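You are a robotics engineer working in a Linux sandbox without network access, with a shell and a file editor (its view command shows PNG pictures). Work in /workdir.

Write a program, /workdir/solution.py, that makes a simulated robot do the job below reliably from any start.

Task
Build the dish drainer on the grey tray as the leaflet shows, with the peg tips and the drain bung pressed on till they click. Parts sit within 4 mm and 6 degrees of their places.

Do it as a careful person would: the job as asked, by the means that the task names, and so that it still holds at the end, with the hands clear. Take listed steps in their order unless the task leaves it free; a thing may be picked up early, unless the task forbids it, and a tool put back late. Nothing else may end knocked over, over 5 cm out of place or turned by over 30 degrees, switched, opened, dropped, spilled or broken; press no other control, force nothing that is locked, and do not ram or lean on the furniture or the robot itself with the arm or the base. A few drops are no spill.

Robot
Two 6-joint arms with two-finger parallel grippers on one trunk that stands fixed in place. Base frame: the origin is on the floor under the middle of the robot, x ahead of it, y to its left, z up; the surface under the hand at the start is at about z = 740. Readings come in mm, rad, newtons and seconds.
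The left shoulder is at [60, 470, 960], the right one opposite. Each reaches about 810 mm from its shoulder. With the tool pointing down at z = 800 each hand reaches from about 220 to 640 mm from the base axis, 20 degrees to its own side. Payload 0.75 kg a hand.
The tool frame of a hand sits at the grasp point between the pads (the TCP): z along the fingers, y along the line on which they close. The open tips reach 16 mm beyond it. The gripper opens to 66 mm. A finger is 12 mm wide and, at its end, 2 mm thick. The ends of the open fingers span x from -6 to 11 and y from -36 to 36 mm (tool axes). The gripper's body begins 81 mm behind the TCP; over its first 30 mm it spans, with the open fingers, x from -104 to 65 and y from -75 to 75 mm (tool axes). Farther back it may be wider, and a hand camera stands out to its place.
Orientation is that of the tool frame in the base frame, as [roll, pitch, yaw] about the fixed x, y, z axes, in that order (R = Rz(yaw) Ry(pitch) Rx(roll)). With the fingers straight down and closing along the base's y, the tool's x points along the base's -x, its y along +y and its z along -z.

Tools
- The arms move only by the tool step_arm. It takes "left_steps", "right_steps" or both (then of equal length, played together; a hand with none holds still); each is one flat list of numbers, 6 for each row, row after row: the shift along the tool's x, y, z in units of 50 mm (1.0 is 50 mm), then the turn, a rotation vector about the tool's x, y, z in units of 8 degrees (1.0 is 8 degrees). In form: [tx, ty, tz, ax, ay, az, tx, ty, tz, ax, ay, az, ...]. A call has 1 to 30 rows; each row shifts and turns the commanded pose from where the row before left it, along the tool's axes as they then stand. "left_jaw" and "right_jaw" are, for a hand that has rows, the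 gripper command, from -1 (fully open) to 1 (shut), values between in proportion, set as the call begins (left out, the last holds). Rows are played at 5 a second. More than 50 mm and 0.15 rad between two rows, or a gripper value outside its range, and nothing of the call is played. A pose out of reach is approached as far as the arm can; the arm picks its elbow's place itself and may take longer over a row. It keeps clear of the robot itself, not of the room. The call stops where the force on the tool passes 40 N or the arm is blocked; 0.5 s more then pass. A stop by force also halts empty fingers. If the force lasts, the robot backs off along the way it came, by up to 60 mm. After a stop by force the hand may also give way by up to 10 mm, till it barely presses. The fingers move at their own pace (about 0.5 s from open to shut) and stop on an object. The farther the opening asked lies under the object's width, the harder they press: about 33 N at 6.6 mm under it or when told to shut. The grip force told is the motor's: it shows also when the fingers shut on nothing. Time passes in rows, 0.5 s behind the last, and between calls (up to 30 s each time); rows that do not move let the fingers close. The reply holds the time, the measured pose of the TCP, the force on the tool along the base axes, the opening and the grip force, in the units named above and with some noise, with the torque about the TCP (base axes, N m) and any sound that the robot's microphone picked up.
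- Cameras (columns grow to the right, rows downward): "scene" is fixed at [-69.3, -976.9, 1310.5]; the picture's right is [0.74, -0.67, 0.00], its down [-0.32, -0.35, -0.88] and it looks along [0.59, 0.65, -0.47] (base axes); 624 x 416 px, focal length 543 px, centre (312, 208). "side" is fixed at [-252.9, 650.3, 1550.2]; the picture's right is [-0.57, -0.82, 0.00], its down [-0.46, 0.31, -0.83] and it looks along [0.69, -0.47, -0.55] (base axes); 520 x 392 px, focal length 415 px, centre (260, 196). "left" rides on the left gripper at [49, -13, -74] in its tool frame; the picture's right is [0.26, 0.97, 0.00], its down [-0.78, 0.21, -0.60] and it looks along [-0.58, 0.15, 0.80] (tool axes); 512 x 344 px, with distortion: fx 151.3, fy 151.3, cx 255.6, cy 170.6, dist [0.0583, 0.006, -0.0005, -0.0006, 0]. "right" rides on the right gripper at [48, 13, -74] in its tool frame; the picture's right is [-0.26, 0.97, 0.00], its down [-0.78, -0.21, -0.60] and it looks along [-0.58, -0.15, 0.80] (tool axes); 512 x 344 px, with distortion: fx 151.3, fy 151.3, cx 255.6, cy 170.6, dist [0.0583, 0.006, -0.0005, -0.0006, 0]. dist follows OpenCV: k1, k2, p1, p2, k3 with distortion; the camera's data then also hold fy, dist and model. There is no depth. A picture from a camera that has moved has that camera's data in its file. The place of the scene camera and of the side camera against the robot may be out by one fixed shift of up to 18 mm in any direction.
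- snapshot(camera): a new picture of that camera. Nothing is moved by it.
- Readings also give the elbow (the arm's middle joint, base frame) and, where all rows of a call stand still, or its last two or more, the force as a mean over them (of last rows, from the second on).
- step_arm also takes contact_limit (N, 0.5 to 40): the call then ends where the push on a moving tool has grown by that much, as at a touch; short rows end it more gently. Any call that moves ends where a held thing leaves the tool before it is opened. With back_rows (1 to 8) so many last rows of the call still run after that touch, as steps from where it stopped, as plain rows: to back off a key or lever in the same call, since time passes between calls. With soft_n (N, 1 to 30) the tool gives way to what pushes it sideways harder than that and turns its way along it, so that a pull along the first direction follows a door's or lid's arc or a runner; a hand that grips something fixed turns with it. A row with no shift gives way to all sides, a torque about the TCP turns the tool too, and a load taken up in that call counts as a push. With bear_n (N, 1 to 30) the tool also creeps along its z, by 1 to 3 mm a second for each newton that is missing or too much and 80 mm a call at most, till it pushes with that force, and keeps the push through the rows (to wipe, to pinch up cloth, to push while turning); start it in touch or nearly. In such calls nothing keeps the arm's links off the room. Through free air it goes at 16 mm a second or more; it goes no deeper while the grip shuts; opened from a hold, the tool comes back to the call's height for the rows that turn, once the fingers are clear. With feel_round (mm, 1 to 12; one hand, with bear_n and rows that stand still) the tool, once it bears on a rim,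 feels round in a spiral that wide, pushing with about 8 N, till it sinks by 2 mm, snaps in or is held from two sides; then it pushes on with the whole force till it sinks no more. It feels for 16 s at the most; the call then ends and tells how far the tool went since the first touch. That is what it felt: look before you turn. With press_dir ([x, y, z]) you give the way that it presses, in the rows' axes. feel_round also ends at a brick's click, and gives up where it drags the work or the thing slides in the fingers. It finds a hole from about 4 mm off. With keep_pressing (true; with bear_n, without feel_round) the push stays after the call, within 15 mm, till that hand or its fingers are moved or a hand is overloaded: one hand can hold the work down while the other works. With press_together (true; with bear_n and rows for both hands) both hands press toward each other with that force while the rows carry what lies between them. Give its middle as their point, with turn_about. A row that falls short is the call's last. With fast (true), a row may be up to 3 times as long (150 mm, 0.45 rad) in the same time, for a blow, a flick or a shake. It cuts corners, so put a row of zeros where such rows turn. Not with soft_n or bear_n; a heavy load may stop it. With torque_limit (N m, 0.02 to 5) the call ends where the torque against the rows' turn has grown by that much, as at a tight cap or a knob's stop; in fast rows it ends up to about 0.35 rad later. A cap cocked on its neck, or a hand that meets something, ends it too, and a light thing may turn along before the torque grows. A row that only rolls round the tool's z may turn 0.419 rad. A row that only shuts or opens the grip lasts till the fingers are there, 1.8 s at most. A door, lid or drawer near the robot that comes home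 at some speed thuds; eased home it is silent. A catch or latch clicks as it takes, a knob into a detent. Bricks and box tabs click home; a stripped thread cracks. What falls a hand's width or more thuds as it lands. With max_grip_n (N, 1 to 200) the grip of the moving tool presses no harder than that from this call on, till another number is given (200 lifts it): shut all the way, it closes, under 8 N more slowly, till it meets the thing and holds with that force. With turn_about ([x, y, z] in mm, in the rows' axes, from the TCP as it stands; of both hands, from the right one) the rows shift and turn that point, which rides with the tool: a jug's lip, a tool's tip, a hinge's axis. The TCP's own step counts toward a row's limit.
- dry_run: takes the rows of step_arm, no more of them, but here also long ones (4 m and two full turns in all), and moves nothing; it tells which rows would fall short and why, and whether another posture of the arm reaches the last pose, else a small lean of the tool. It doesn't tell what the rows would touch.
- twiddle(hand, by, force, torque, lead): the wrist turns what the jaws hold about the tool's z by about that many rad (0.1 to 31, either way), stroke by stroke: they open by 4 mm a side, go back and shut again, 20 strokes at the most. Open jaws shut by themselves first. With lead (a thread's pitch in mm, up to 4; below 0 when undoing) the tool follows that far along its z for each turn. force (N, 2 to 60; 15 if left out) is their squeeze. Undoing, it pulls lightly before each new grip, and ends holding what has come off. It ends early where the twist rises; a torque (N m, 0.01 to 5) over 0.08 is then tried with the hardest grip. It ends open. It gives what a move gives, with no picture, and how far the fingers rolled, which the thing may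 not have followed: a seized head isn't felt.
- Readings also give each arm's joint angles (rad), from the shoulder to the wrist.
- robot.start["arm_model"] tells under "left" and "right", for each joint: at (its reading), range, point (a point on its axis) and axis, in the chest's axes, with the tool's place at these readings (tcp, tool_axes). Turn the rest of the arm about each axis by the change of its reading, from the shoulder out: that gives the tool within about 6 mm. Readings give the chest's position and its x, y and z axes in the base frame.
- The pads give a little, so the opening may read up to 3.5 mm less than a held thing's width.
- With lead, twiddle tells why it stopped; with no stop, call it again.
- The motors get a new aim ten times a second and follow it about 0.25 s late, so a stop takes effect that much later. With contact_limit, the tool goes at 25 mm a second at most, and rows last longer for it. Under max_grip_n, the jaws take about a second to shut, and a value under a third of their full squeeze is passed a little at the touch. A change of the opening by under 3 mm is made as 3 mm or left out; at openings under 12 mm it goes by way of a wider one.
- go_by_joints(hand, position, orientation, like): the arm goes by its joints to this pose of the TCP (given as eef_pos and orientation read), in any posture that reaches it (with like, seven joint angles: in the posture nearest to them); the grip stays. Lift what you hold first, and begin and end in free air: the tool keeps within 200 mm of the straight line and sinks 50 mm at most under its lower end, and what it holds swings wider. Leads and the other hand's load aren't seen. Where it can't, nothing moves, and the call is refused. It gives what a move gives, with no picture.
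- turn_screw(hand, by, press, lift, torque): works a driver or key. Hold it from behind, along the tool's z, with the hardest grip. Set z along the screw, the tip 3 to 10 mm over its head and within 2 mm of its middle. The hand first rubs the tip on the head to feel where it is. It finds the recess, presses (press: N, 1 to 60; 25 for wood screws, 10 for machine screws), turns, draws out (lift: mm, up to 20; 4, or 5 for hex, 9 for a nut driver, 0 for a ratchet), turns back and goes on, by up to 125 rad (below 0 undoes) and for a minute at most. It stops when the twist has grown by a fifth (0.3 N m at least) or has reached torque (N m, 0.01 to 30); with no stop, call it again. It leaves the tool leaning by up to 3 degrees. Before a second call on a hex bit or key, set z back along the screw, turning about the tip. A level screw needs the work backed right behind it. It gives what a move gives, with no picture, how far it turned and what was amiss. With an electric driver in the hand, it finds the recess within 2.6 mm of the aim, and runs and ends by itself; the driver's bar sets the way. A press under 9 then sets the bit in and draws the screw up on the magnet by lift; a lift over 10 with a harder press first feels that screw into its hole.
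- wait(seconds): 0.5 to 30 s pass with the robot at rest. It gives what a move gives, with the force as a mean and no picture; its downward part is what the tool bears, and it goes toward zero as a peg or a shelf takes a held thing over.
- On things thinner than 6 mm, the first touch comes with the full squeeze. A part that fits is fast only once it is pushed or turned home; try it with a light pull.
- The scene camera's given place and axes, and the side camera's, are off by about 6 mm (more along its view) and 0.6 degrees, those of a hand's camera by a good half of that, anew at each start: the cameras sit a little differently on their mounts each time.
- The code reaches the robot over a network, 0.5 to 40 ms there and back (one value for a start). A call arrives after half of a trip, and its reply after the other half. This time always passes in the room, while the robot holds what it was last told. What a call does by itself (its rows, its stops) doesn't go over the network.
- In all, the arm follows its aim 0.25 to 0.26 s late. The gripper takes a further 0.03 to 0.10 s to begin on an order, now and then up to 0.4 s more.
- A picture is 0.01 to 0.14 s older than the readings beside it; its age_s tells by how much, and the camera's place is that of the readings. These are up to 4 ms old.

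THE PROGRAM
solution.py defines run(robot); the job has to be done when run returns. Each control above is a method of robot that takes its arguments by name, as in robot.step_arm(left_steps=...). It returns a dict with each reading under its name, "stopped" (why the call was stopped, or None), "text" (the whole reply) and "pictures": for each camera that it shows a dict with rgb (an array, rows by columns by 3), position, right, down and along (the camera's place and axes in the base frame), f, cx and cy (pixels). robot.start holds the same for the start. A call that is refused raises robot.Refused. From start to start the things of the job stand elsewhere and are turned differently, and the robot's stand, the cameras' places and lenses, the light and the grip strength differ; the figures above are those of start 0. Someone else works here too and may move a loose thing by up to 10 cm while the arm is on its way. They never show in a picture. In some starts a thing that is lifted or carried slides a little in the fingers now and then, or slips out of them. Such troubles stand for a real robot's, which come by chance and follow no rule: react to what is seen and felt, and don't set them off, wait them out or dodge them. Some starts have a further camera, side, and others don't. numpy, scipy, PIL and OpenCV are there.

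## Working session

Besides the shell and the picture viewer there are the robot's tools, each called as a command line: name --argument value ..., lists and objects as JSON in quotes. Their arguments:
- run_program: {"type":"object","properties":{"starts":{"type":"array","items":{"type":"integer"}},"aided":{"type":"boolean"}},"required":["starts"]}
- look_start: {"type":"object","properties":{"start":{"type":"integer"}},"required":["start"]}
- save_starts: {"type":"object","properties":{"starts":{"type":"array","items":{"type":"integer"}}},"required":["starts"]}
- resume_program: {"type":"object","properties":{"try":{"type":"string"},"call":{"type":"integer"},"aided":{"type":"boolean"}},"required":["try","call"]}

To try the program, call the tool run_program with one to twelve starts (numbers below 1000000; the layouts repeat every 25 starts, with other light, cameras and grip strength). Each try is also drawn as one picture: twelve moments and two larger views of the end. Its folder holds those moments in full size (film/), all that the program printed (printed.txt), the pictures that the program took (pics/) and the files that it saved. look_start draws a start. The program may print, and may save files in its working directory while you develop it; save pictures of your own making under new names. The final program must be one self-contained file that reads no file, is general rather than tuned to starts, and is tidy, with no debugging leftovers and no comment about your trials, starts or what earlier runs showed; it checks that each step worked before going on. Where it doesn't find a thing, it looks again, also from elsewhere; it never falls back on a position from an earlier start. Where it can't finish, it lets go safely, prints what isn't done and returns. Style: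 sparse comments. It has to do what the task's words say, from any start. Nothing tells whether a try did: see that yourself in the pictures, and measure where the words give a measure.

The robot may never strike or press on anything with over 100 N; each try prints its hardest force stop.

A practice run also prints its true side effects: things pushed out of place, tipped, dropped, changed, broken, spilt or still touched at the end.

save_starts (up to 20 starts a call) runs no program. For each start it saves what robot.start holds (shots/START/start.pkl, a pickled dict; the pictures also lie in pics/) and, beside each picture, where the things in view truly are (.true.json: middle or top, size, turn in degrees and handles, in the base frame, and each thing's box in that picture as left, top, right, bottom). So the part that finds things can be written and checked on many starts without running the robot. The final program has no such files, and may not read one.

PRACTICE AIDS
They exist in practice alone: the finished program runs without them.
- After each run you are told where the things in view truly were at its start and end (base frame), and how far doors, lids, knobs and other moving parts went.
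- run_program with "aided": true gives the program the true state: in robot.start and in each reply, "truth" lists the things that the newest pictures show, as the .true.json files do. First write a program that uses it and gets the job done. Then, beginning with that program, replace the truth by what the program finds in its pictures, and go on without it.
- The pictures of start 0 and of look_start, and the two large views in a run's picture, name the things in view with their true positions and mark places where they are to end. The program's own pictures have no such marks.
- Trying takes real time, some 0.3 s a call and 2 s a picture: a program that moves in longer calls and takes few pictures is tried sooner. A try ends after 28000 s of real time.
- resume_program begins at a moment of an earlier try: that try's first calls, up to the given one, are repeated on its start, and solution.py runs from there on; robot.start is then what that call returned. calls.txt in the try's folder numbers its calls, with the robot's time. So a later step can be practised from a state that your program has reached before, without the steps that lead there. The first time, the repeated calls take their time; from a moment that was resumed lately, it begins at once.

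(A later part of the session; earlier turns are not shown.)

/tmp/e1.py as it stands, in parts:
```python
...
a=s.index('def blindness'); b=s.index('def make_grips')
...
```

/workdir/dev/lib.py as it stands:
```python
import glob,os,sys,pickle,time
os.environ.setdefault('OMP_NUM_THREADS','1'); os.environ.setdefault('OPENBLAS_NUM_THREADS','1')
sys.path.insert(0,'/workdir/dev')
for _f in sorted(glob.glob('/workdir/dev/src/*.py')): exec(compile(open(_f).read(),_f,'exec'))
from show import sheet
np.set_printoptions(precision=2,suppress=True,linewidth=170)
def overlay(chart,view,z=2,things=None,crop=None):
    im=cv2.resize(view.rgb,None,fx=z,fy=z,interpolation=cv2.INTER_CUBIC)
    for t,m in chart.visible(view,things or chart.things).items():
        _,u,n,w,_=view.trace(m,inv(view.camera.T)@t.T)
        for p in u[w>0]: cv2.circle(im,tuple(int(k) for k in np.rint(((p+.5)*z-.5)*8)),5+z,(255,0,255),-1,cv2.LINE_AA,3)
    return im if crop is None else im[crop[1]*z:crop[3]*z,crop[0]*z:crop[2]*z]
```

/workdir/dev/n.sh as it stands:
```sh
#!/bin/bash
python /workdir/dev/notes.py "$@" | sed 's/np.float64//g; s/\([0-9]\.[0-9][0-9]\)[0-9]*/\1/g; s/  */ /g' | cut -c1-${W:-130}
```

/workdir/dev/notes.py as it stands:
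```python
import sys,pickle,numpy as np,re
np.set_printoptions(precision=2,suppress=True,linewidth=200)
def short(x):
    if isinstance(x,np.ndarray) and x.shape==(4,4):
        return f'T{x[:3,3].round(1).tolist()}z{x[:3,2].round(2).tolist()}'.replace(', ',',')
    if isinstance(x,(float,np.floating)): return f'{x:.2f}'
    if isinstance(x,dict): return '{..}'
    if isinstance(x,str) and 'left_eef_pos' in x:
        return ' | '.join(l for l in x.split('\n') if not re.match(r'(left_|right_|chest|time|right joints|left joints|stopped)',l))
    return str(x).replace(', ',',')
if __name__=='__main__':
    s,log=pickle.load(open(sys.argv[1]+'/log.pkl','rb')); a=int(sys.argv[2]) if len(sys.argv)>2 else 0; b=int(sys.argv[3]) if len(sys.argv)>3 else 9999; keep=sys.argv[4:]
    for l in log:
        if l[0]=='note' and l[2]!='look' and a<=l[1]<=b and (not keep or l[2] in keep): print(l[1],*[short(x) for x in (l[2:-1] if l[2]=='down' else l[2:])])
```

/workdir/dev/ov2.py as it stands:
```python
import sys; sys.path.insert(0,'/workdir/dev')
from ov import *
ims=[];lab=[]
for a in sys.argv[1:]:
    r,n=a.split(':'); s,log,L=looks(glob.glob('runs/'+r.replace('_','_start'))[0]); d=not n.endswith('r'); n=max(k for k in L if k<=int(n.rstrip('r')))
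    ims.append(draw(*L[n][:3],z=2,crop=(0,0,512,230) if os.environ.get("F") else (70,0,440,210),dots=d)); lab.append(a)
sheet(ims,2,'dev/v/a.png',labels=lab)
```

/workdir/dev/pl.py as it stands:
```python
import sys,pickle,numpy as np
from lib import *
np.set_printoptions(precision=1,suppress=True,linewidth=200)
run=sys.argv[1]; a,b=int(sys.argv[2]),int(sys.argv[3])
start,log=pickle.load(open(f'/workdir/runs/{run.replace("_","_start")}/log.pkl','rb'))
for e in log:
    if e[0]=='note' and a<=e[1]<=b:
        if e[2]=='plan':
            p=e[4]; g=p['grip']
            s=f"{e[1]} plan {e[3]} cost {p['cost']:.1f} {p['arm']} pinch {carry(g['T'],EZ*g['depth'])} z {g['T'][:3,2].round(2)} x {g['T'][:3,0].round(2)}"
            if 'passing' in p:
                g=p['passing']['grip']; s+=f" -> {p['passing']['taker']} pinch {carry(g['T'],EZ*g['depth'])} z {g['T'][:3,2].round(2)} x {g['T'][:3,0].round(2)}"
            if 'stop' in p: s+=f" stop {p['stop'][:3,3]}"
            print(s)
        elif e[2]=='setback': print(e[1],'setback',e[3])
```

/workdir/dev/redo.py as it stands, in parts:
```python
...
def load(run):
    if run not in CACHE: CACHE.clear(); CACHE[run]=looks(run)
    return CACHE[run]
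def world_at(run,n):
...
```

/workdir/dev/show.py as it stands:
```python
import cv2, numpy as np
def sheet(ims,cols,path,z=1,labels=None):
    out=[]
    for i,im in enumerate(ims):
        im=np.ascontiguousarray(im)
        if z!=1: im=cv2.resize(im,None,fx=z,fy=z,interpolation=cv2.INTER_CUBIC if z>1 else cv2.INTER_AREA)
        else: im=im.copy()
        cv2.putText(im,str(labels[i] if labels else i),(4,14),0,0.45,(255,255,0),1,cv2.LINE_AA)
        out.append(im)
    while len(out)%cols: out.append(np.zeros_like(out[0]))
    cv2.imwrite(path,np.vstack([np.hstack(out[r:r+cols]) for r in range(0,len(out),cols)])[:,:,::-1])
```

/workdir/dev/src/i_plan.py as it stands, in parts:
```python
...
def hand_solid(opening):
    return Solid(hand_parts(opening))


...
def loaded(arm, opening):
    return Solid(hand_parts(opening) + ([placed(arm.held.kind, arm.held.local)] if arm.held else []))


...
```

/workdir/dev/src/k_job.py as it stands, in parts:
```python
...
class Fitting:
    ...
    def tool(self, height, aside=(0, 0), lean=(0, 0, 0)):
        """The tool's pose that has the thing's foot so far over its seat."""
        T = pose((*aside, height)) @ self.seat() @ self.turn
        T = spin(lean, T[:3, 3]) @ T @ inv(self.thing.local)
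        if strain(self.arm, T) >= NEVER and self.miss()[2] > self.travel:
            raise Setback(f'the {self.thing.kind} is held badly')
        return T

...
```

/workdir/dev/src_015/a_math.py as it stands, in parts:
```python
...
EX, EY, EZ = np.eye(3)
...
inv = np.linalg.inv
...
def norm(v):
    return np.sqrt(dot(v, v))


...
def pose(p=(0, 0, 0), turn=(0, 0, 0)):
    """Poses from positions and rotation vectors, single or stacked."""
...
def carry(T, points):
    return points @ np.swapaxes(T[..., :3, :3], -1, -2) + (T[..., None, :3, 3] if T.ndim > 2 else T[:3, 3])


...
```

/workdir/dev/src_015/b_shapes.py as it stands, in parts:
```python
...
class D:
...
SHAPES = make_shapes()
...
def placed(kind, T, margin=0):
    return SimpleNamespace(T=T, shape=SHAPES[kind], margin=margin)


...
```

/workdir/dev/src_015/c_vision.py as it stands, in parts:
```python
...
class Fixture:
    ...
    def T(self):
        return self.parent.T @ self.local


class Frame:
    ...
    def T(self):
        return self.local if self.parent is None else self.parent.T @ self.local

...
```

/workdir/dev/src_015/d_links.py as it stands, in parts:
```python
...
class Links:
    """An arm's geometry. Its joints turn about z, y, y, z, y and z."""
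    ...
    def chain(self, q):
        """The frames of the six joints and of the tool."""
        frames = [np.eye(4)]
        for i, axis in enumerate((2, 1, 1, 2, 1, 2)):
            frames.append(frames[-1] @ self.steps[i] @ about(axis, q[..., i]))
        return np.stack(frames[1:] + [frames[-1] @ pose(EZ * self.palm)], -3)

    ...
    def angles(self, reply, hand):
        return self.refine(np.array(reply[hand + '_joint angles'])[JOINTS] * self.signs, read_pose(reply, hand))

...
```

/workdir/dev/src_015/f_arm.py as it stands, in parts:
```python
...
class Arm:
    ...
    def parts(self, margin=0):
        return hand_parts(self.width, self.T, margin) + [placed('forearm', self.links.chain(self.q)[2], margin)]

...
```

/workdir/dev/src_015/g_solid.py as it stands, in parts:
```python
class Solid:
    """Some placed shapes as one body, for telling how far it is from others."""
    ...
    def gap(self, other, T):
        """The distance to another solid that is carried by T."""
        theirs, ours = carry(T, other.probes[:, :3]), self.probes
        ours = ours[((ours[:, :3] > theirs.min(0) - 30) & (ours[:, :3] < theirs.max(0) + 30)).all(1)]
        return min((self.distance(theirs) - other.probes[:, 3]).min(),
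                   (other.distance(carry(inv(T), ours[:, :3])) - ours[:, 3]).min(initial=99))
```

View /workdir/dev/v/a.png

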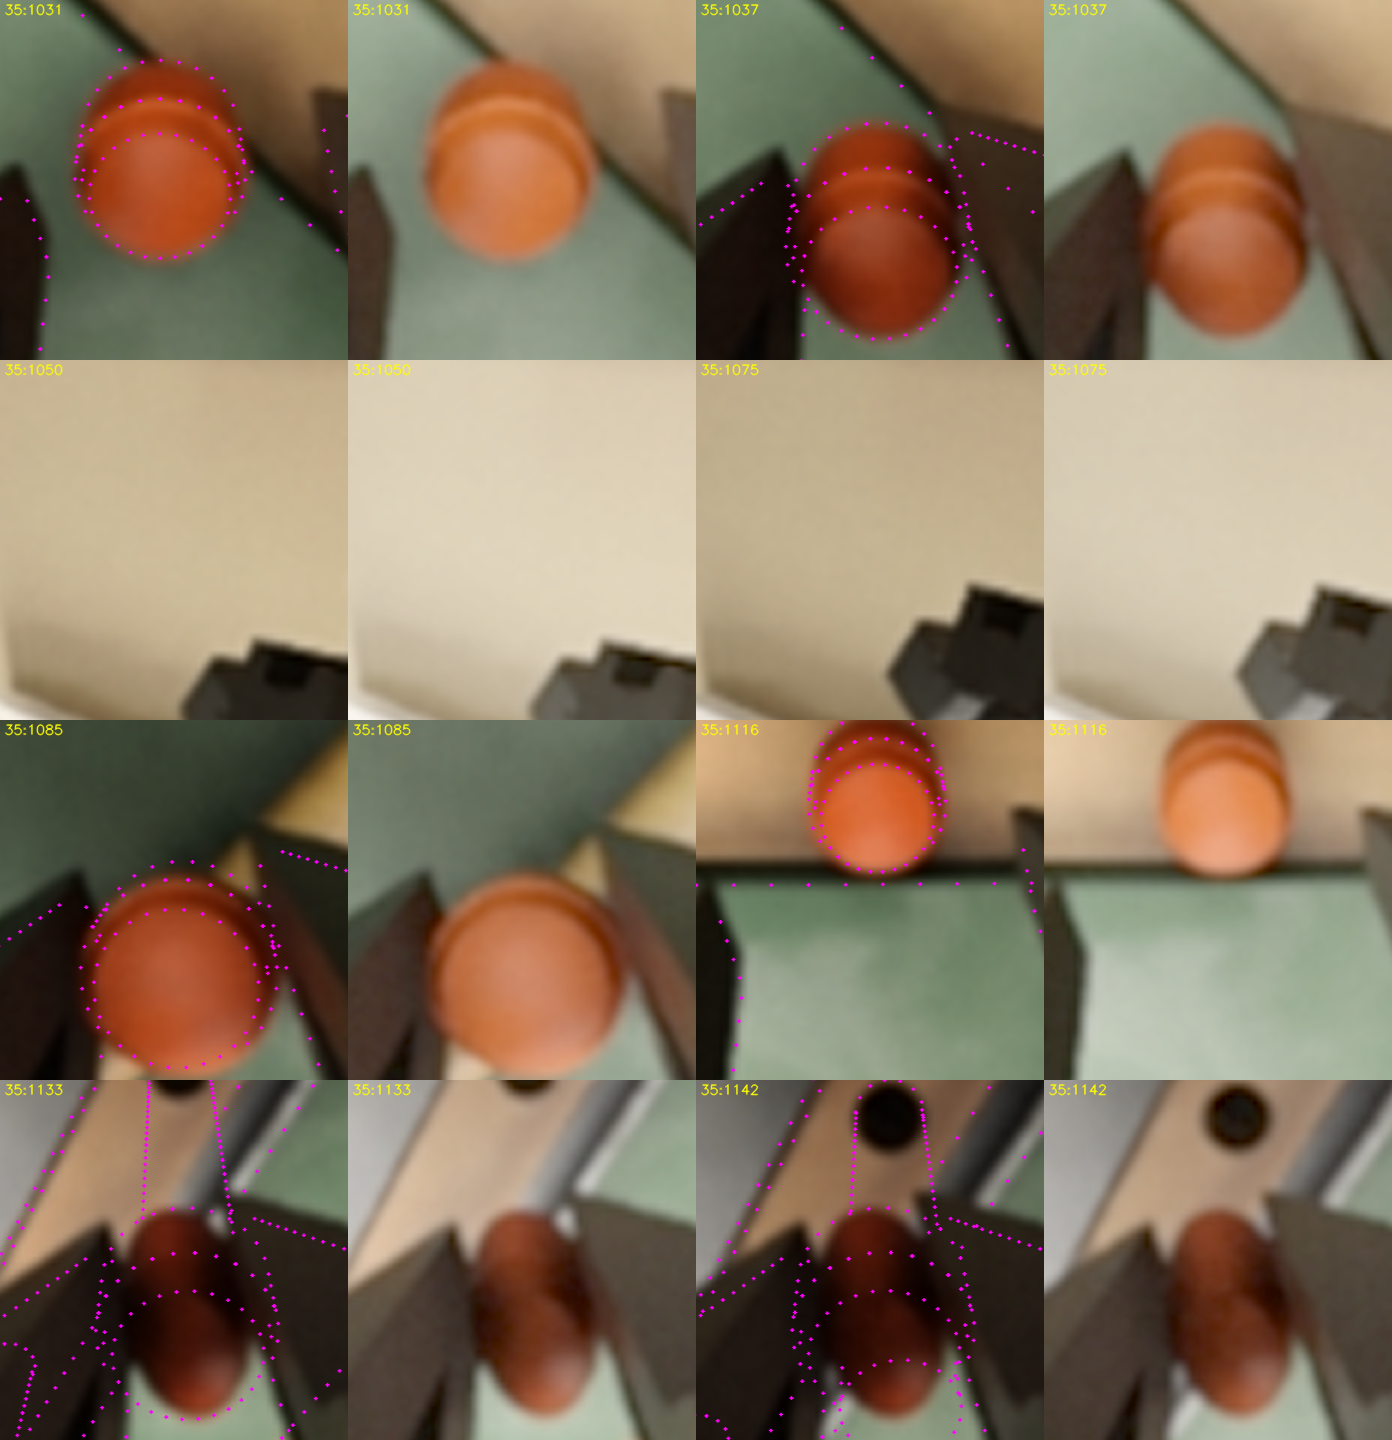

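```bash
cd /workdir; python dev/h20.py tip runs/014_start* runs/015_start* | cut -c1-170; cat dev/h20.py; cat dev/rp.py
```

```text
014 103 730 r el77 lean16 [11.3, 8.5] | 4.5 3.7 -1.0* 
014 103 768 r el64 lean0 [6.5] | 3.9 2.1 -2.4* 
014 103 808 r el51 lean13 [9.8] | 9.4 8.1 5.9 1.9 1.4 0.9 not click
014 103 860 r el64 lean1 [6.6] | 3.9 2.4 -2.3* 
014 106 893 r el49 lean14 [7.2] | 3.9 -0.6* 
014 106 937 r el35 lean29 [11.5, 9.1] | 5.2 3.3 -1.2* 
014 106 971 r el81 lean30 [6.5] | 4.0 2.0 -2.3* 
014 108 934 r el35 lean29 [10.5, 9.2] | 4.7 2.9 -1.7* 
014 108 966 r el35 lean30 [8.3] | 4.0 1.7 -2.6* 
014 110 1076 r el52 lean13 [12.0, 12.4, 8.2] | 6.9 5.7 1.1* 
014 110 1108 r el64 lean1 [5.1] | 4.3 -0.5* 
014 110 1143 r el64 lean1 [5.6] | 4.4 3.2 -1.2* 
014 112 557 r el63 lean1 [6.3] | 3.8 -1.0* 
014 112 590 r el49 lean14 [7.2] | 4.2 2.6 -2.1* 
014 112 626 r el85 lean31 [6.9] | 4.2 2.6 -1.8* 
014 118 712 l el-8 lean73 [10.6, 11.5, 11.5, 13.7, 11.3, 10.4, 10.5, 13.2] | not go in
014 121 870 r el35 lean30 [11.2, 9.2] | 5.1 3.3 -1.3* 
014 121 949 r el21 lean44 [11.5, 10.4, 11.5, 13.2, 13.0, 13.5, 13.6, 13.6] | not go in
014 121 1033 r el34 lean30 [11.3, 9.2] | 5.3 3.4 -1.4* 
014 121 1114 r el19 lean45 [11.2, 11.3, 13.4, 11.5, 13.6, 10.3, 11.4, 13.3] | not go in
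014 121 1210 r el19 lean45 [11.3, 11.3, 11.3, 13.1, 13.6, 13.7, 10.1, 13.7] | not go in
014 123 865 r el62 lean1 [7.0] | 3.7 2.9 -1.8* 
014 123 905 r el48 lean14 [11.4, 8.7] | 4.9 3.1 -1.4* 
014 123 939 r el49 lean13 [8.3] | 5.2 3.2 -1.6* 
015 125 806 r el72 lean14 [10.9, 6.2] | 3.6 1.8 -2.5* 
015 125 849 r el60 lean1 [8.8] | 5.1 3.5 -1.3* 
015 125 887 r el79 lean20 [8.9] | 5.4 3.4 -0.8* 
015 131 993 r el45 lean18 [7.1] | 3.8 1.8 -2.7* 
015 131 1031 r el81 lean30 [8.6] | 5.5 3.1 -1.0* 
015 131 1073 l el71 lean48 [8.9] | 4.7 2.7 -1.8* 
015 135 1023 r el79 lean19 [9.7] | 6.2 4.6 0.1* 
015 135 1076 r el62 lean2 [10.6, 9.2] | 8.8 7.5 2.2 1.9 1.7 -0.4 not click
015 135 1143 r el62 lean2 [-2.1] | -12.2 not click
015 136 813 r el50 lean13 [8.8] | 4.9 3.4 -1.5* 
015 136 851 r el76 lean46 [8.5] | 4.3 2.4 -2.3* 
015 136 918 r el74 lean15 [5.5] | 4.2 2.7 -1.7* 
015 141 1028 r el55 lean6 [6.2] | 3.5 -1.1* 
015 141 1066 r el58 lean4 [9.0] | 5.6 3.8 -0.5* 
015 141 1109 r el73 lean12 [8.3] | 5.5 4.1 -0.6* 
015 143 628 r el82 lean32 [5.4] | 4.1 2.9 -1.5* 
015 143 668 r el74 lean43 [5.3] | 3.7 -1.0* 
015 143 706 r el65 lean2 [8.5] | 5.6 3.9 -0.3* 
015 145 677 r el58 lean1 [4.9] | 4.9 4.2 -0.3* 
015 145 715 r el61 lean0 [9.2] | 5.7 4.1 -0.3* 
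015 145 758 r el74 lean16 [8.3] | 5.9 4.0 -0.3* 
# caps: stop heights of the last try, push heights, outcome
import sys; sys.path.insert(0,'/workdir/dev')
from lib import *
kind=sys.argv[1]
for run in sys.argv[2:]:
    if not os.path.exists(run+'/log.pkl'): continue
    s,log=pickle.load(open(run+'/log.pkl','rb')); cur=None
    for l in log:
        if l[0]!='note': continue
        if l[2]=='look': st=l[4]
        if l[2]=='plan': cur=l[3]==kind and 'stop' not in l[4]; arm=l[4]['arm']; tries=[]; P=[]
        if not cur: continue
        if l[2]=='near': tries.append([l[3]]); A=st['arms'][arm]; Tt=st['things'][A['held']][1] if A['held'] is not None else None
        if l[2]=='down' and tries: tries[-1].append(l[4])
        if l[2]=='push': P.append((l[4][2],'snap' in l[-1]))
        if l[2] in('released','setback'):
            if tries and Tt is not None:
                ray=unit(Tt[:3,3]-A['camera'][:3,3]); el=np.degrees(np.arcsin(-ray[2])); lean=np.degrees(np.arccos(-A['T'][2,2]))
                print(run[5:8],run[14:],l[1],arm[0],f'el{el:.0f} lean{lean:.0f}',[round(float(t[-1][2]),1) for t in tries if len(t)>1],'|',*[f"{z:.1f}{'*'*c}" for z,c in P],l[3][-9:] if l[2]=='setback' else '')
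            cur=None
"""Replay(run,limit): serves the logged replies in order."""
from ov import *
class End(BaseException): pass
class Refused(Exception): pass
class Replay:
    Refused=Refused
    def __init__(s,run,limit=1e9):
        s.start,log=loadlog(run); s.calls=[l for l in log if l[0] in('call','refused')]; s.n=0; s.limit=limit; s.run=run
    def __getattr__(s,name):
        def f(**k):
            if s.n>=min(s.limit,len(s.calls)) or s.calls[s.n][2]!=name: raise End(s.n)
            l=s.calls[s.n]; s.n+=1
            if l[0]=='refused': raise Refused(l[4])
            r=dict(l[4])
            if r.get('pictures'): r['pictures']={n:decode(p) for n,p in r['pictures'].items()}
            return r
        return f
if __name__=='__main__':
    import cProfile,pstats,resource
    r=Replay(sys.argv[1],int(sys.argv[2])); w=Builder(r); pr=cProfile.Profile(); pr.enable()
    w.trace=lambda *a: a[0] in('surveyed','released') and print(a[0],r.n,round(time.process_time()),resource.getrusage(0).ru_maxrss//1000,'MB')
    try: w.build()
    except End as e: print('end',e)
    pr.disable(); print(resource.getrusage(0).ru_maxrss//1000,'MB',time.process_time())
    import io; b=io.StringIO(); pstats.Stats(pr,stream=b).sort_stats('cumtime').print_stats(42); print('\n'.join(l.replace('/workdir/dev/src/','')[:110] for l in b.getvalue().split('\n')[6:] if l))
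```

```bash
cd /workdir; W=120 dev/n.sh runs/015_start131 60 400 plan near down seated released setback find | head -90; cd dev; python pl.py 015_131 0 400
```

```text
78 near [0. 0.] [ 0.19 0.27 19.92] 0.89
79 down 14.50 [ 0.39 0.71 18.82] [-5.6 -8.7 6.9]
90 near [0. 0.] [ 0.35 1.2 19.83] 0.89
91 down 14.50 [ 0.01 1.62 17.21] [-2.9 -4.8 5.2]
98 near [ 0.13 -1.59] [ 0.04 -1.98 19.24] 0.85
99 down 14.50 [ 0.33 -0.9 18.95] [-2. -3.8 6.7]
108 near [-0.13 1.59] [-0.05 1.99 20.06] 0.87
109 down 14.50 [-0.09 2.83 16.19] [ 0.6 -0.1 3.4]
110 down 11.50 [-1.06 1.31 9.71] [-0.4 -2.2 2.6]
111 down 8.00 [-1.29 1.26 5.68] [-1.8 -2.6 1.3]
112 down 3.00 [-1.12 1.5 2.16] [-1.7 -2.4 3.8]
113 down -0.50 [-0.82 1.94 2.17] [-2.9 -4.7 5.3]
114 seated hoop rail [1.1 1.15 2.27] 0.87 0.93 True
117 released hoop rail [-0.07 0.3 0.15] 1.07 149.45 False
117 plan hoop rail {..}
122 setback the hoop rail is not where it was
130 find hoop rail 19 1.18 T[379.8,-260.9,752.9]z[-0.0,-0.0,1.0] 3
130 plan hoop rail {..}
154 near [0. 0.] [-0.02 0.08 19.19] 0.91
155 down 14.50 [ 0.92 0.66 17.62] [2.3 1.8 3.3]
162 near [0. 0.] [ 0.17 0.32 19.65] 0.89
163 down 14.50 [-0.65 1.8 15.4 ] [0.9 1.6 3.3]
164 down 11.50 [-0.31 2.55 14.02] [1.4 2.9 3.7]
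173 near [ 1.5 -0.57] [ 1.54 -0.83 19.08] 0.90
174 down 14.50 [ 1.07 -0.85 17.88] [-0.9 -2.5 5.9]
185 near [-1.5 0.57] [-1.57 0.59 20.02] 0.91
186 down 14.50 [-1.74 0.53 17.19] [-2.3 -3.3 4.6]
193 near [1.24 1.01] [ 1.29 1.21 19.97] 0.90
194 down 14.50 [ 0.76 1.49 15.04] [-2.4 -1.7 3.8]
195 down 11.50 [ 0.14 0.84 13.12] [-2.7 -3.5 5.7]
196 down 8.00 [-0.07 0.84 9.99] [-2.7 -3.4 5.8]
197 down 3.00 [0.55 1.2 9.8 ] [-7.3 -5.7 10.8]
209 near [-1.24 -1.01] [-1.61 -1.01 18.84] 0.85
210 down 14.50 [-1.41 -0.76 16.53] [1.6 0.7 3.7]
211 down 11.50 [-1.06 -0.43 13.42] [0.5 0.2 4.4]
212 down 8.00 [-0.66 -0.19 10.52] [ 0.4 -0.3 4.3]
224 near [ 0.26 -1.58] [ 0.69 -1.43 19.47] 0.86
225 down 14.50 [-0.27 -1.08 16.17] [0.8 0. 3.9]
226 down 11.50 [-0.33 -1.77 12.33] [-2. -3. 2.3]
227 down 8.00 [-0.59 -2.38 9.89] [-0.7 -2.4 4.2]
228 down 3.00 [-1.02 -0.69 5.38] [-0.8 -1. 3.6]
238 near [-0.26 1.58] [ 0.06 1.3 19.6 ] 0.84
239 down 14.50 [ 0.02 2.08 15.68] [-1.1 -0.5 4.3]
240 down 11.50 [ 0.34 2.16 13.77] [2.1 0.1 3.9]
240 setback the hoop rail did not go in
244 plan hoop rail {..}
246 setback a move was stopped
250 plan hoop rail {..}
257 near [0. 0.] [ 1.17 -0.28 23.5 ] 0.90
258 setback a move was stopped
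262 plan hoop rail {..}
277 plan hoop rail {..}
294 plan hoop rail {..}
304 near [0. 0.] [-0.02 -0.14 19.11] 0.87
305 down 14.50 [-0.4 -0.16 15.87] [-4.6 -5.1 3.7]
306 down 11.50 [-0.11 0.03 15.46] [-1. -2.3 6.1]
313 near [0. 0.] [ 0.09 -0.19 19.98] 0.87
314 down 14.50 [-0.31 0.95 15.46] [1.7 0.6 3.6]
315 down 11.50 [-0.26 1.08 12.34] [1.2 0.7 3.5]
316 down 8.00 [-0.18 1.26 9.93] [ 0.1 -0.7 4. ]
317 down 3.00 [-0.23 2.36 5.13] [-0.2 0.6 3.3]
318 down -0.50 [-0.19 2.48 1.62] [0.7 1.4 3.2]
319 seated hoop rail [-0.56 -0.38 1.38] 0.87 0.92 True
322 released hoop rail [-0.17 -0.18 0.06] 1.03 122.94 False
322 plan peg rail {..}
344 near [0. 0.] [ 0.26 0.14 19.25] 0.76
345 down 14.50 [-0.66 0.27 13.96] [1.5 1.3 1.5]
346 down 11.50 [-0.99 0.09 10.85] [0.9 1.2 2. ]
347 down 8.00 [-1.1 0.06 7.46] [2. 1.7 1.4]
348 down 3.00 [-0.94 0.19 3.06] [0.9 1.4 1. ]
349 down -0.50 [-0.85 0.31 0.36] [1.6 1.1 5.6]
350 seated peg rail [-0.99 -0.08 0.59] 0.76 0.84 True
353 released peg rail [-0.14 0.03 -0.06] 0.95 112.41 False
353 plan hoop {..}
389 plan hoop {..}
55 plan hoop rail cost 2.6 right pinch [ 0.  0. 11.] z [-0.5  0.  -0.9] x [-0.9  0.   0.5]
117 plan hoop rail cost 0.9 right pinch [ 0.  0. 11.] z [-0.3  0.  -1. ] x [-1.   0.   0.3]
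122 setback the hoop rail is not where it was
130 plan hoop rail cost 1.7 right pinch [ 0.  0. 11.] z [-0.3  0.  -1. ] x [-1.   0.   0.3]
240 setback the hoop rail did not go in
244 plan hoop rail cost 10.6 right pinch [-0.9  1.2  9.5] z [-0.4  0.  -0.9] x [-0.9 -0.   0.4] stop [ 298.2 -440.   752.4]
246 setback a move was stopped
250 plan hoop rail cost 9.5 right pinch [-0.9  1.2  9.5] z [-0.4  0.  -0.9] x [-0.9 -0.   0.4] stop [ 298.2 -440.   752.4]
258 setback a move was stopped
262 plan hoop rail cost 8.2 right pinch [-1.2  1.5  6.6] z [-0.5  0.1 -0.9] x [-0.9 -0.   0.5] -> left pinch [-30.   0.  11.] z [ 0.3 -1.   0. ] x [-1.  -0.3  0. ]
277 plan hoop rail cost 4.3 left pinch [-30.4   0.4  11. ] z [ 0.3 -1.   0. ] x [-1.  -0.3  0. ] -> right pinch [ 0.  0. 11.] z [-0.3  0.  -1. ] x [-1.   0.   0.3]
294 plan hoop rail cost 1.5 right pinch [1.7 0.9 9.5] z [-0.2 -0.  -1. ] x [-1.  -0.   0.3]
322 plan peg rail cost 0.1 right pinch [ 0.  0. 12.] z [ 0.  0. -1.] x [-1.  0. -0.]
353 plan hoop cost 11.0 left pinch [-41.2   0.   81.2] z [ 0.5  0.3 -0.8] x [-0.8 -0.1 -0.5] -> right pinch [18.  0. 88.] z [ 0.  -0.6 -0.8] x [-1. -0. -0.]
389 plan hoop cost 4.0 right pinch [19.4 -2.8 83.2] z [-0.1 -0.7 -0.8] x [-1.  0.  0.]
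```

```bash
cd /workdir; cat > dev/h24.py <<'E'
# rail fits: camera place in the rail frame, stops per try, estimated miss at both pins once in
import sys; sys.path.insert(0,'/workdir/dev')
from lib import *
for run in sys.argv[1:]:
    s,log=pickle.load(open(run+'/log.pkl','rb')); cur=None; LK={h:Links(s,h) for h in('left','right')}
    for l in log:
        if l[0]=='call' and 'left_width' in l[4]: rep=l[4]
        if l[0]!='note': continue
        if l[2]=='look': st=l[4]
        if l[2]=='plan': cur='rail' in l[3] and 'passing' not in l[4] and 'stop' not in l[4]; kind=l[3]; arm=l[4]['arm']; tries=[]; cam=None
        if l[2]=='near' and cur: tries.append([])
        if l[2]=='down' and cur and tries:
            A=st['arms'][arm]; T=LK[arm].tool(LK[arm].angles(rep,arm)+A['bias'])@inv(A['T'])@st['things'][A['held']][1]
            c=(inv(T)@A['camera'])[:3,3]; f=np.sign(c[0]); T=T@pose(turn=EZ*np.pi*(f<0))
            if cam is None: cam=c*[f,f,1]
            tray=[t[1] for t in st['things'] if t[0]=='tray'][0]
            pins=carry(tray,np.array([(D.hx+g*D.hp,y,5) for g in(-1,1) for y in(D.hy0,D.hy1)]+[(g*D.pp,D.py,5) for g in(-1,1)],float)); h=D.hp if kind[0]=='h' else D.pp
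            e=np.array([(p-pins[np.argmin(norm(pins[:,:2]-p[:2]))])@T[:3,:3] for p in carry(T,np.array([(h,0,0.),(-h,0,0)]))])
            tries[-1].append((l[4][2],e))
        if l[2] in('released','setback') and cur:
            if tries and tries[-1]:
                k=[x for x in tries[-1] if x[0]<9]
                print(f"{run[5:8]}_{run.split('start')[1]}:{l[1]}",arm[0],kind[0],cam.round(0),[round(float(t[-1][0]),1) for t in tries if t],l[2][:3],f"x{k[0][1][:,0].mean():5.1f} y{k[0][1][0,1]:5.1f}{k[0][1][1,1]:5.1f} dz{k[0][1][0,2]-k[0][1][1,2]:5.1f}" if k else '')
            cur=None
E
python dev/h24.py runs/014_start* runs/015_start* | sed 's/  */ /g'
```

```text
014_103:128 r h [ 45. -12. 103.] [17.0, 17.1, 17.1, 16.9, 0.5] rel x 1.3 y 1.0 0.7 dz 0.4
014_103:158 r h [ 46. -14. 105.] [0.9] rel x 0.1 y -0.1 0.7 dz -0.3
014_103:188 r p [ 46. -14. 107.] [0.4] rel x 0.8 y 0.8 0.3 dz 0.7
014_106:87 r h [ 7. -9. 116.] [0.2] rel x -2.1 y 1.2 0.3 dz -1.2
014_106:119 r h [ 30. -13. 110.] [0.7] rel x -0.4 y 0.5 -0.2 dz 0.6
014_106:150 r p [ 52. -14. 102.] [0.9] rel x 1.0 y -0.8 -0.8 dz 0.2
014_108:90 r h [ 44. -16. 99.] [0.7] rel x 1.2 y -1.6 -2.0 dz 1.6
014_108:125 r h [ 45. -15. 101.] [1.4] rel x 1.6 y -1.1 -1.2 dz 1.4
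014_108:171 r p [ 21. -16. 105.] [17.1, 0.4] rel x 0.1 y 0.3 -0.5 dz 0.0
014_110:179 r h [ 46. -9. 103.] [0.7] rel x -0.6 y -0.7 -0.4 dz 0.1
014_110:279 r h [ 25. -9. 110.] [0.9] rel x -0.2 y -0.2 -1.3 dz -0.1
014_110:311 r p [ 46. -11. 102.] [1.0] rel x -0.2 y -0.9 -1.5 dz 0.3
014_112:131 r h [ 52. -12. 112.] [1.1] rel x 0.1 y 0.1 0.4 dz 0.0
014_112:187 r p [ 51. -12. 111.] [17.6, 17.5, 17.0, 17.4, 0.5] rel x 1.6 y 0.5 0.8 dz -0.0
014_118:85 r h [ 42. -10. 101.] [1.1] rel x -0.5 y -0.4 -0.5 dz 0.2
014_118:117 r h [ 41. -10. 101.] [1.3] rel x 0.7 y -0.0 -0.3 dz -0.3
014_118:147 r p [ 42. -9. 103.] [0.5] rel x 0.4 y 0.3 -0.5 dz 0.6
014_121:92 r h [ 27. -12. 114.] [0.7] rel x -0.4 y 1.8 1.6 dz -0.5
014_121:129 r h [ 51. -11. 111.] [0.8] rel x -0.0 y -2.2 -2.6 dz -0.2
014_121:171 r p [ 28. -14. 113.] [0.4] rel x -0.4 y 1.6 1.7 dz -1.3
014_123:91 r h [ 22. -13. 109.] [0.1] rel x 0.7 y 0.7 1.0 dz -0.5
014_123:127 r h [ 48. -15. 107.] [1.0] rel x -0.4 y 0.3 1.1 dz -0.7
014_123:157 r p [ 49. -17. 101.] [1.6] rel x -0.0 y 0.6 0.5 dz -0.0
015_125:153 r h [ 52. -17. 107.] [0.6] rel x 1.5 y -1.9 -2.6 dz 1.3
015_125:187 r h [ 52. -19. 105.] [0.3] rel x 0.6 y 0.0 -0.1 dz 1.1
015_125:217 r p [ 50. -18. 101.] [1.5] rel x -0.1 y -0.0 -0.2 dz 0.1
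015_131:117 r h [ 3. 15. 110.] [18.8, 17.2, 19.0, 2.2] rel x 0.7 y -1.5 -1.4 dz -0.8
015_131:240 r h [ 22. -17. 108.] [17.6, 14.0, 17.9, 17.2, 9.8, 10.5, 5.4, 13.8] set 
015_131:322 r h [ 22. -19. 108.] [15.5, 1.6] rel x 0.3 y 2.6 2.2 dz 1.1
015_131:353 r p [ 48. -14. 103.] [0.4] rel x 1.1 y -0.1 -0.2 dz 0.0
015_135:123 r h [ 48. -11. 104.] [17.5, 0.6] rel x 1.0 y -0.5 -1.5 dz 0.0
015_135:227 r h [ 16. -12. 104.] [0.5] rel x 0.9 y 0.4 0.4 dz 1.0
015_135:263 r p [ 48. -15. 105.] [-0.5] rel x 0.8 y 1.0 0.0 dz -0.0
015_136:88 r h [ 99. -11. 87.] [0.9] rel x 0.7 y -0.6 -1.3 dz 0.1
015_136:118 r h [ 71. -13. 90.] [0.9] rel x 0.5 y -0.2 -0.4 dz 0.8
015_136:148 r p [ 50. -13. 105.] [0.1] rel x 0.6 y -0.3 0.1 dz -0.0
015_138:206 r h [ 4. 15. 119.] [0.9] rel x -2.7 y -0.6 -0.8 dz -2.8
015_138:236 r h [ 53. -13. 109.] [1.0] rel x 0.6 y 0.3 0.3 dz -0.5
015_138:266 r p [ 51. -13. 110.] [0.1] rel x 0.7 y -0.5 -0.1 dz -0.7
015_141:87 r h [ 50. -16. 100.] [0.7] rel x -0.5 y -0.2 0.1 dz 0.3
015_141:119 r h [ 47. -15. 99.] [0.6] rel x -0.3 y -1.0 -1.0 dz 0.1
015_141:151 r p [ 50. -17. 99.] [0.8] rel x -1.4 y -0.1 -0.9 dz 0.5
015_143:89 r h [ 45. -12. 101.] [1.0] rel x -0.8 y -0.8 -0.6 dz 0.7
015_143:119 r h [ 45. -10. 101.] [0.9] rel x 0.6 y -2.3 -2.6 dz 1.6
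015_143:149 r p [ 46. -11. 102.] [-0.3] rel x -0.9 y -0.4 -0.9 dz -0.2
015_145:93 r h [ 31. -9. 117.] [1.4] rel x -2.6 y 0.1 -0.8 dz -1.9
015_145:124 r h [ 53. -12. 105.] [1.3] rel x 0.7 y 0.1 0.2 dz 1.1
015_145:154 r p [ 52. -12. 106.] [1.3] rel x 2.2 y 0.2 0.1 dz 1.8
015_146:100 r h [ 22. -9. 109.] [1.2] rel x 1.1 y -0.9 -0.9 dz -0.3
015_146:131 r h [ 41. -13. 112.] [0.1] rel x 2.4 y -1.9 -2.4 dz 2.3
015_146:177 r p [ 23. -10. 109.] [17.1, 17.6, 1.3] rel x 1.2 y -1.6 -1.7 dz -1.1
015_149:154 r h [ 70. -17. 90.] [10.6, 2.0] rel x 0.4 y -1.2 -1.2 dz 0.0
015_149:204 r h [ 54. -16. 100.] [17.4, 8.8, 0.2] rel x 1.6 y -0.9 -1.2 dz 0.5
015_149:239 r p [ 51. -17. 106.] [1.5] rel x 1.7 y -2.9 -2.6 dz 1.6
```

```bash
cd /workdir; python - <<'E'
import pickle,numpy as np
s,log=pickle.load(open('runs/015_start131/log.pkl','rb'))
for l in log:
    if 239<=l[1]<=262 and l[0]=='call':
        r=l[4]
        if 'left_width' in r: print(l[1],l[2],{k:len(v)//6 for k,v in l[3].items() if 'steps' in k},r['right_eef_pos'],r['right_ft_force'],r['right_width'],r['stopped'],[x for x in r['text'].split('\n') if 'heard' in x])
        else: print(l[1],l[2],l[3])
E
F=1 python dev/ov2.py 015_131:238 015_131:248 015_131:253 015_131:265
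```

```text
239 go_by_joints {} [459.0, -107.4, 787.7] [-1.1, -0.5, 4.3] 21.1 None []
240 go_by_joints {} [459.3, -107.4, 785.8] [2.1, 0.1, 3.9] 21.1 None []
241 go_by_joints {} [459.3, -107.4, 785.3] [1.2, 0.4, 4.6] 21.1 None []
242 go_by_joints {} [458.9, -107.3, 784.2] [1.6, 0.9, -1.7] 21.1 None []
243 step_arm {'right_steps': 7} [458.5, -107.6, 816.3] [0.3, 0.3, -3.8] 21.1 None []
244 go_by_joints {} [458.4, -107.5, 816.6] [-0.1, 0.7, -1.3] 21.1 None []
245 step_arm {'right_steps': 30} [338.3, -418.5, 954.8] [6.2, 1.3, -1.3] 21.1 None []
246 step_arm {'right_steps': 13} [302.9, -433.9, 791.2] [2.1, 1.9, 9.0] 21.1 stopped in row 13 (right hand): the force on the tool passed its limit at 43 N (the readings are from after the stop); the commanded pose is now the measured one []
247 go_by_joints {} [302.8, -433.9, 791.4] [1.7, 1.0, 2.6] 21.1 None []
248 go_by_joints {} [302.8, -433.9, 791.5] [0.0, 0.3, 0.4] 21.1 None []
249 step_arm {'right_steps': 7} [304.2, -433.0, 826.7] [0.5, 0.7, -5.5] 21.1 None []
250 go_by_joints {} [304.3, -433.1, 826.8] [0.5, 0.4, -0.6] 21.1 None []
251 step_arm {'right_steps': 4} [299.9, -434.7, 790.6] [-0.9, 1.8, 31.1] 21.1 None []
252 snapshot {'camera': 'right'}
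253 go_by_joints {} [300.7, -435.2, 790.9] [-3.3, 2.2, 19.2] 21.1 None []
254 go_by_joints {} [301.3, -434.6, 790.8] [2.8, -0.4, 10.7] 21.1 stopped (right hand): the force on the tool passed its limit at 46 N (the readings are from after the stop); the commanded pose is now the measured one []
255 snapshot {'camera': 'right'}
256 go_by_joints {} [301.4, -434.9, 790.7] [-1.1, 1.4, 27.8] 21.1 None []
257 go_by_joints {} [301.4, -434.7, 790.9] [1.8, 0.7, 10.2] 21.1 stopped (right hand): the force on the tool passed its limit at 47 N (the readings are from after the stop); the commanded pose is now the measured one []
258 go_by_joints {} [301.5, -434.6, 790.9] [3.0, 0.2, 11.2] 21.1 stopped (right hand): the force on the tool passed its limit at 47 N (the readings are from after the stop); the commanded pose is now the measured one []
259 go_by_joints {} [301.5, -434.6, 791.0] [3.3, 0.2, 9.6] 21.1 None []
260 go_by_joints {} [301.5, -434.6, 791.1] [1.4, -0.1, 4.9] 21.1 None []
261 step_arm {'right_steps': 7} [301.6, -434.2, 825.4] [-0.1, 0.0, -5.2] 21.1 None []
262 go_by_joints {} [301.7, -434.1, 825.5] [1.6, -0.2, -1.6] 21.1 None []
```

View /workdir/dev/v/a.png

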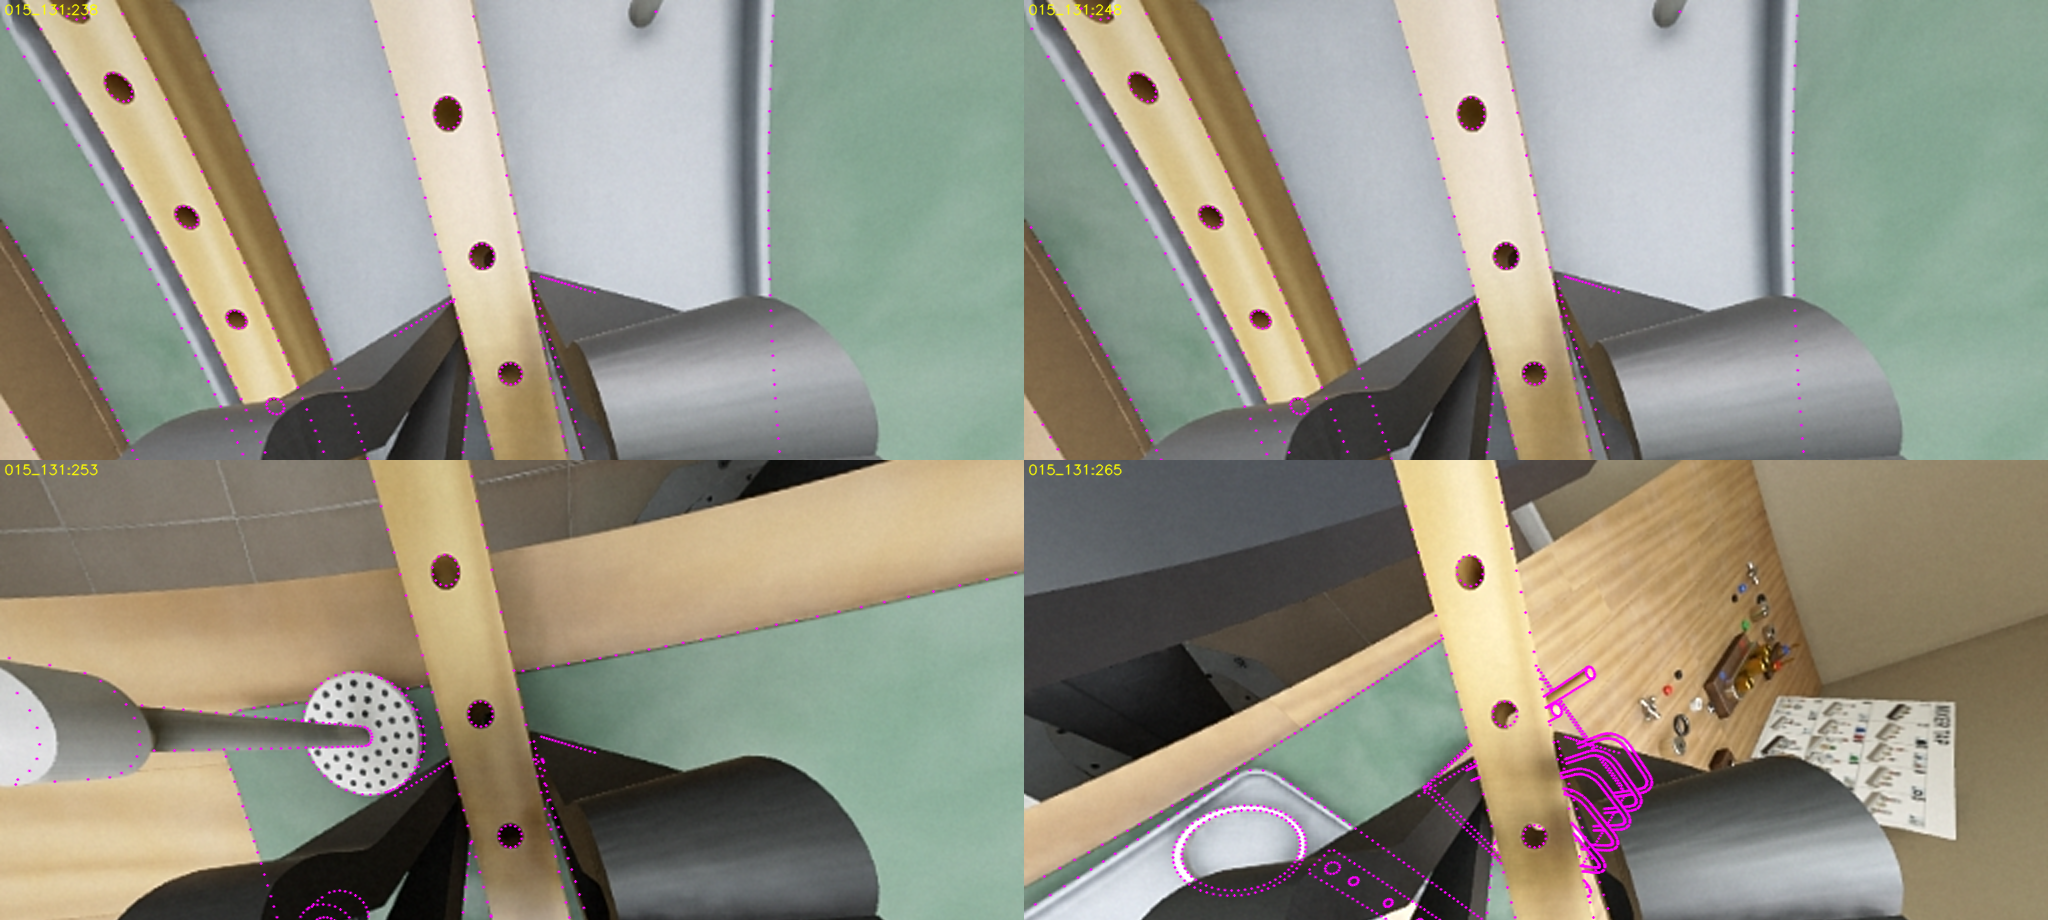

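```bash
cd /workdir/dev; cat > t32.py <<'E'
from redo import *
np.set_printoptions(precision=1,suppress=True,linewidth=200)
w=world_at('/workdir/runs/015_start131',253); a=w.right
for t in w.things[5:]:
    g=Solid([t]).gap(hand_solid(a.width),a.T)
    g2=Solid([t]).gap(Solid([a.held]),pose())
    if min(g,g2)<40 and t is not a.held: print(t.kind,t.lost,t.T[:3,3],'hand',g,'load',g2,'top in tool',carry(inv(a.T)@t.T,EZ*SHAPES[t.kind].probes[:,2].max()))
print(a.T[:3,3],a.T[:3,2].round(2)*100,a.T[:3,0].round(2)*100,a.links.chain(a.q)[:,:3,3])
for k,T in (('room',w.mat.T),('stand',pose())): print(k,Solid([placed(k,T)]).gap(loaded(a,a.width),a.T),Solid([placed(k,T)]).gap(Solid(a.parts()),pose()))
E
python t32.py; ls /workdir/runs/015_start131/ /workdir/runs/015_start131/film | head -40
```

```text
strainer False [ 280.7 -497.7  752.5] hand 17.294086 load 19.657684 top in tool [ 47.  -54.  -34.4]
peg rail False [ 427.2 -436.1  751.9] hand -1.1708374 load -0.15228271 top in tool [-118.3   -9.5  -44. ]
[ 301.5 -439.4  790.5] [-45.  -1. -89.] [-89. -10.  45.] [[  60.  -470.   960. ]
 [  60.  -470.   960. ]
 [ 224.8 -454.1 1217.2]
 [ 392.  -438.1  968.5]
 [ 392.  -438.1  968.5]
 [ 392.  -438.1  968.5]
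 [ 301.5 -439.4  790.5]]
room 22.14476 22.49353
stand -12.100235 72.61212
/workdir/runs/015_start131/:
calls.txt
film
film.png
log.pkl
pics
printed.txt
solution.py

/workdir/runs/015_start131/film:
00_0s.png
01_35s.png
02_102s.png
03_181s.png
04_256s.png
05_358s.png
06_498s.png
07_687s.png
08_893s.png
09_1105s.png
10_1292s.png
11_1512s.png
```

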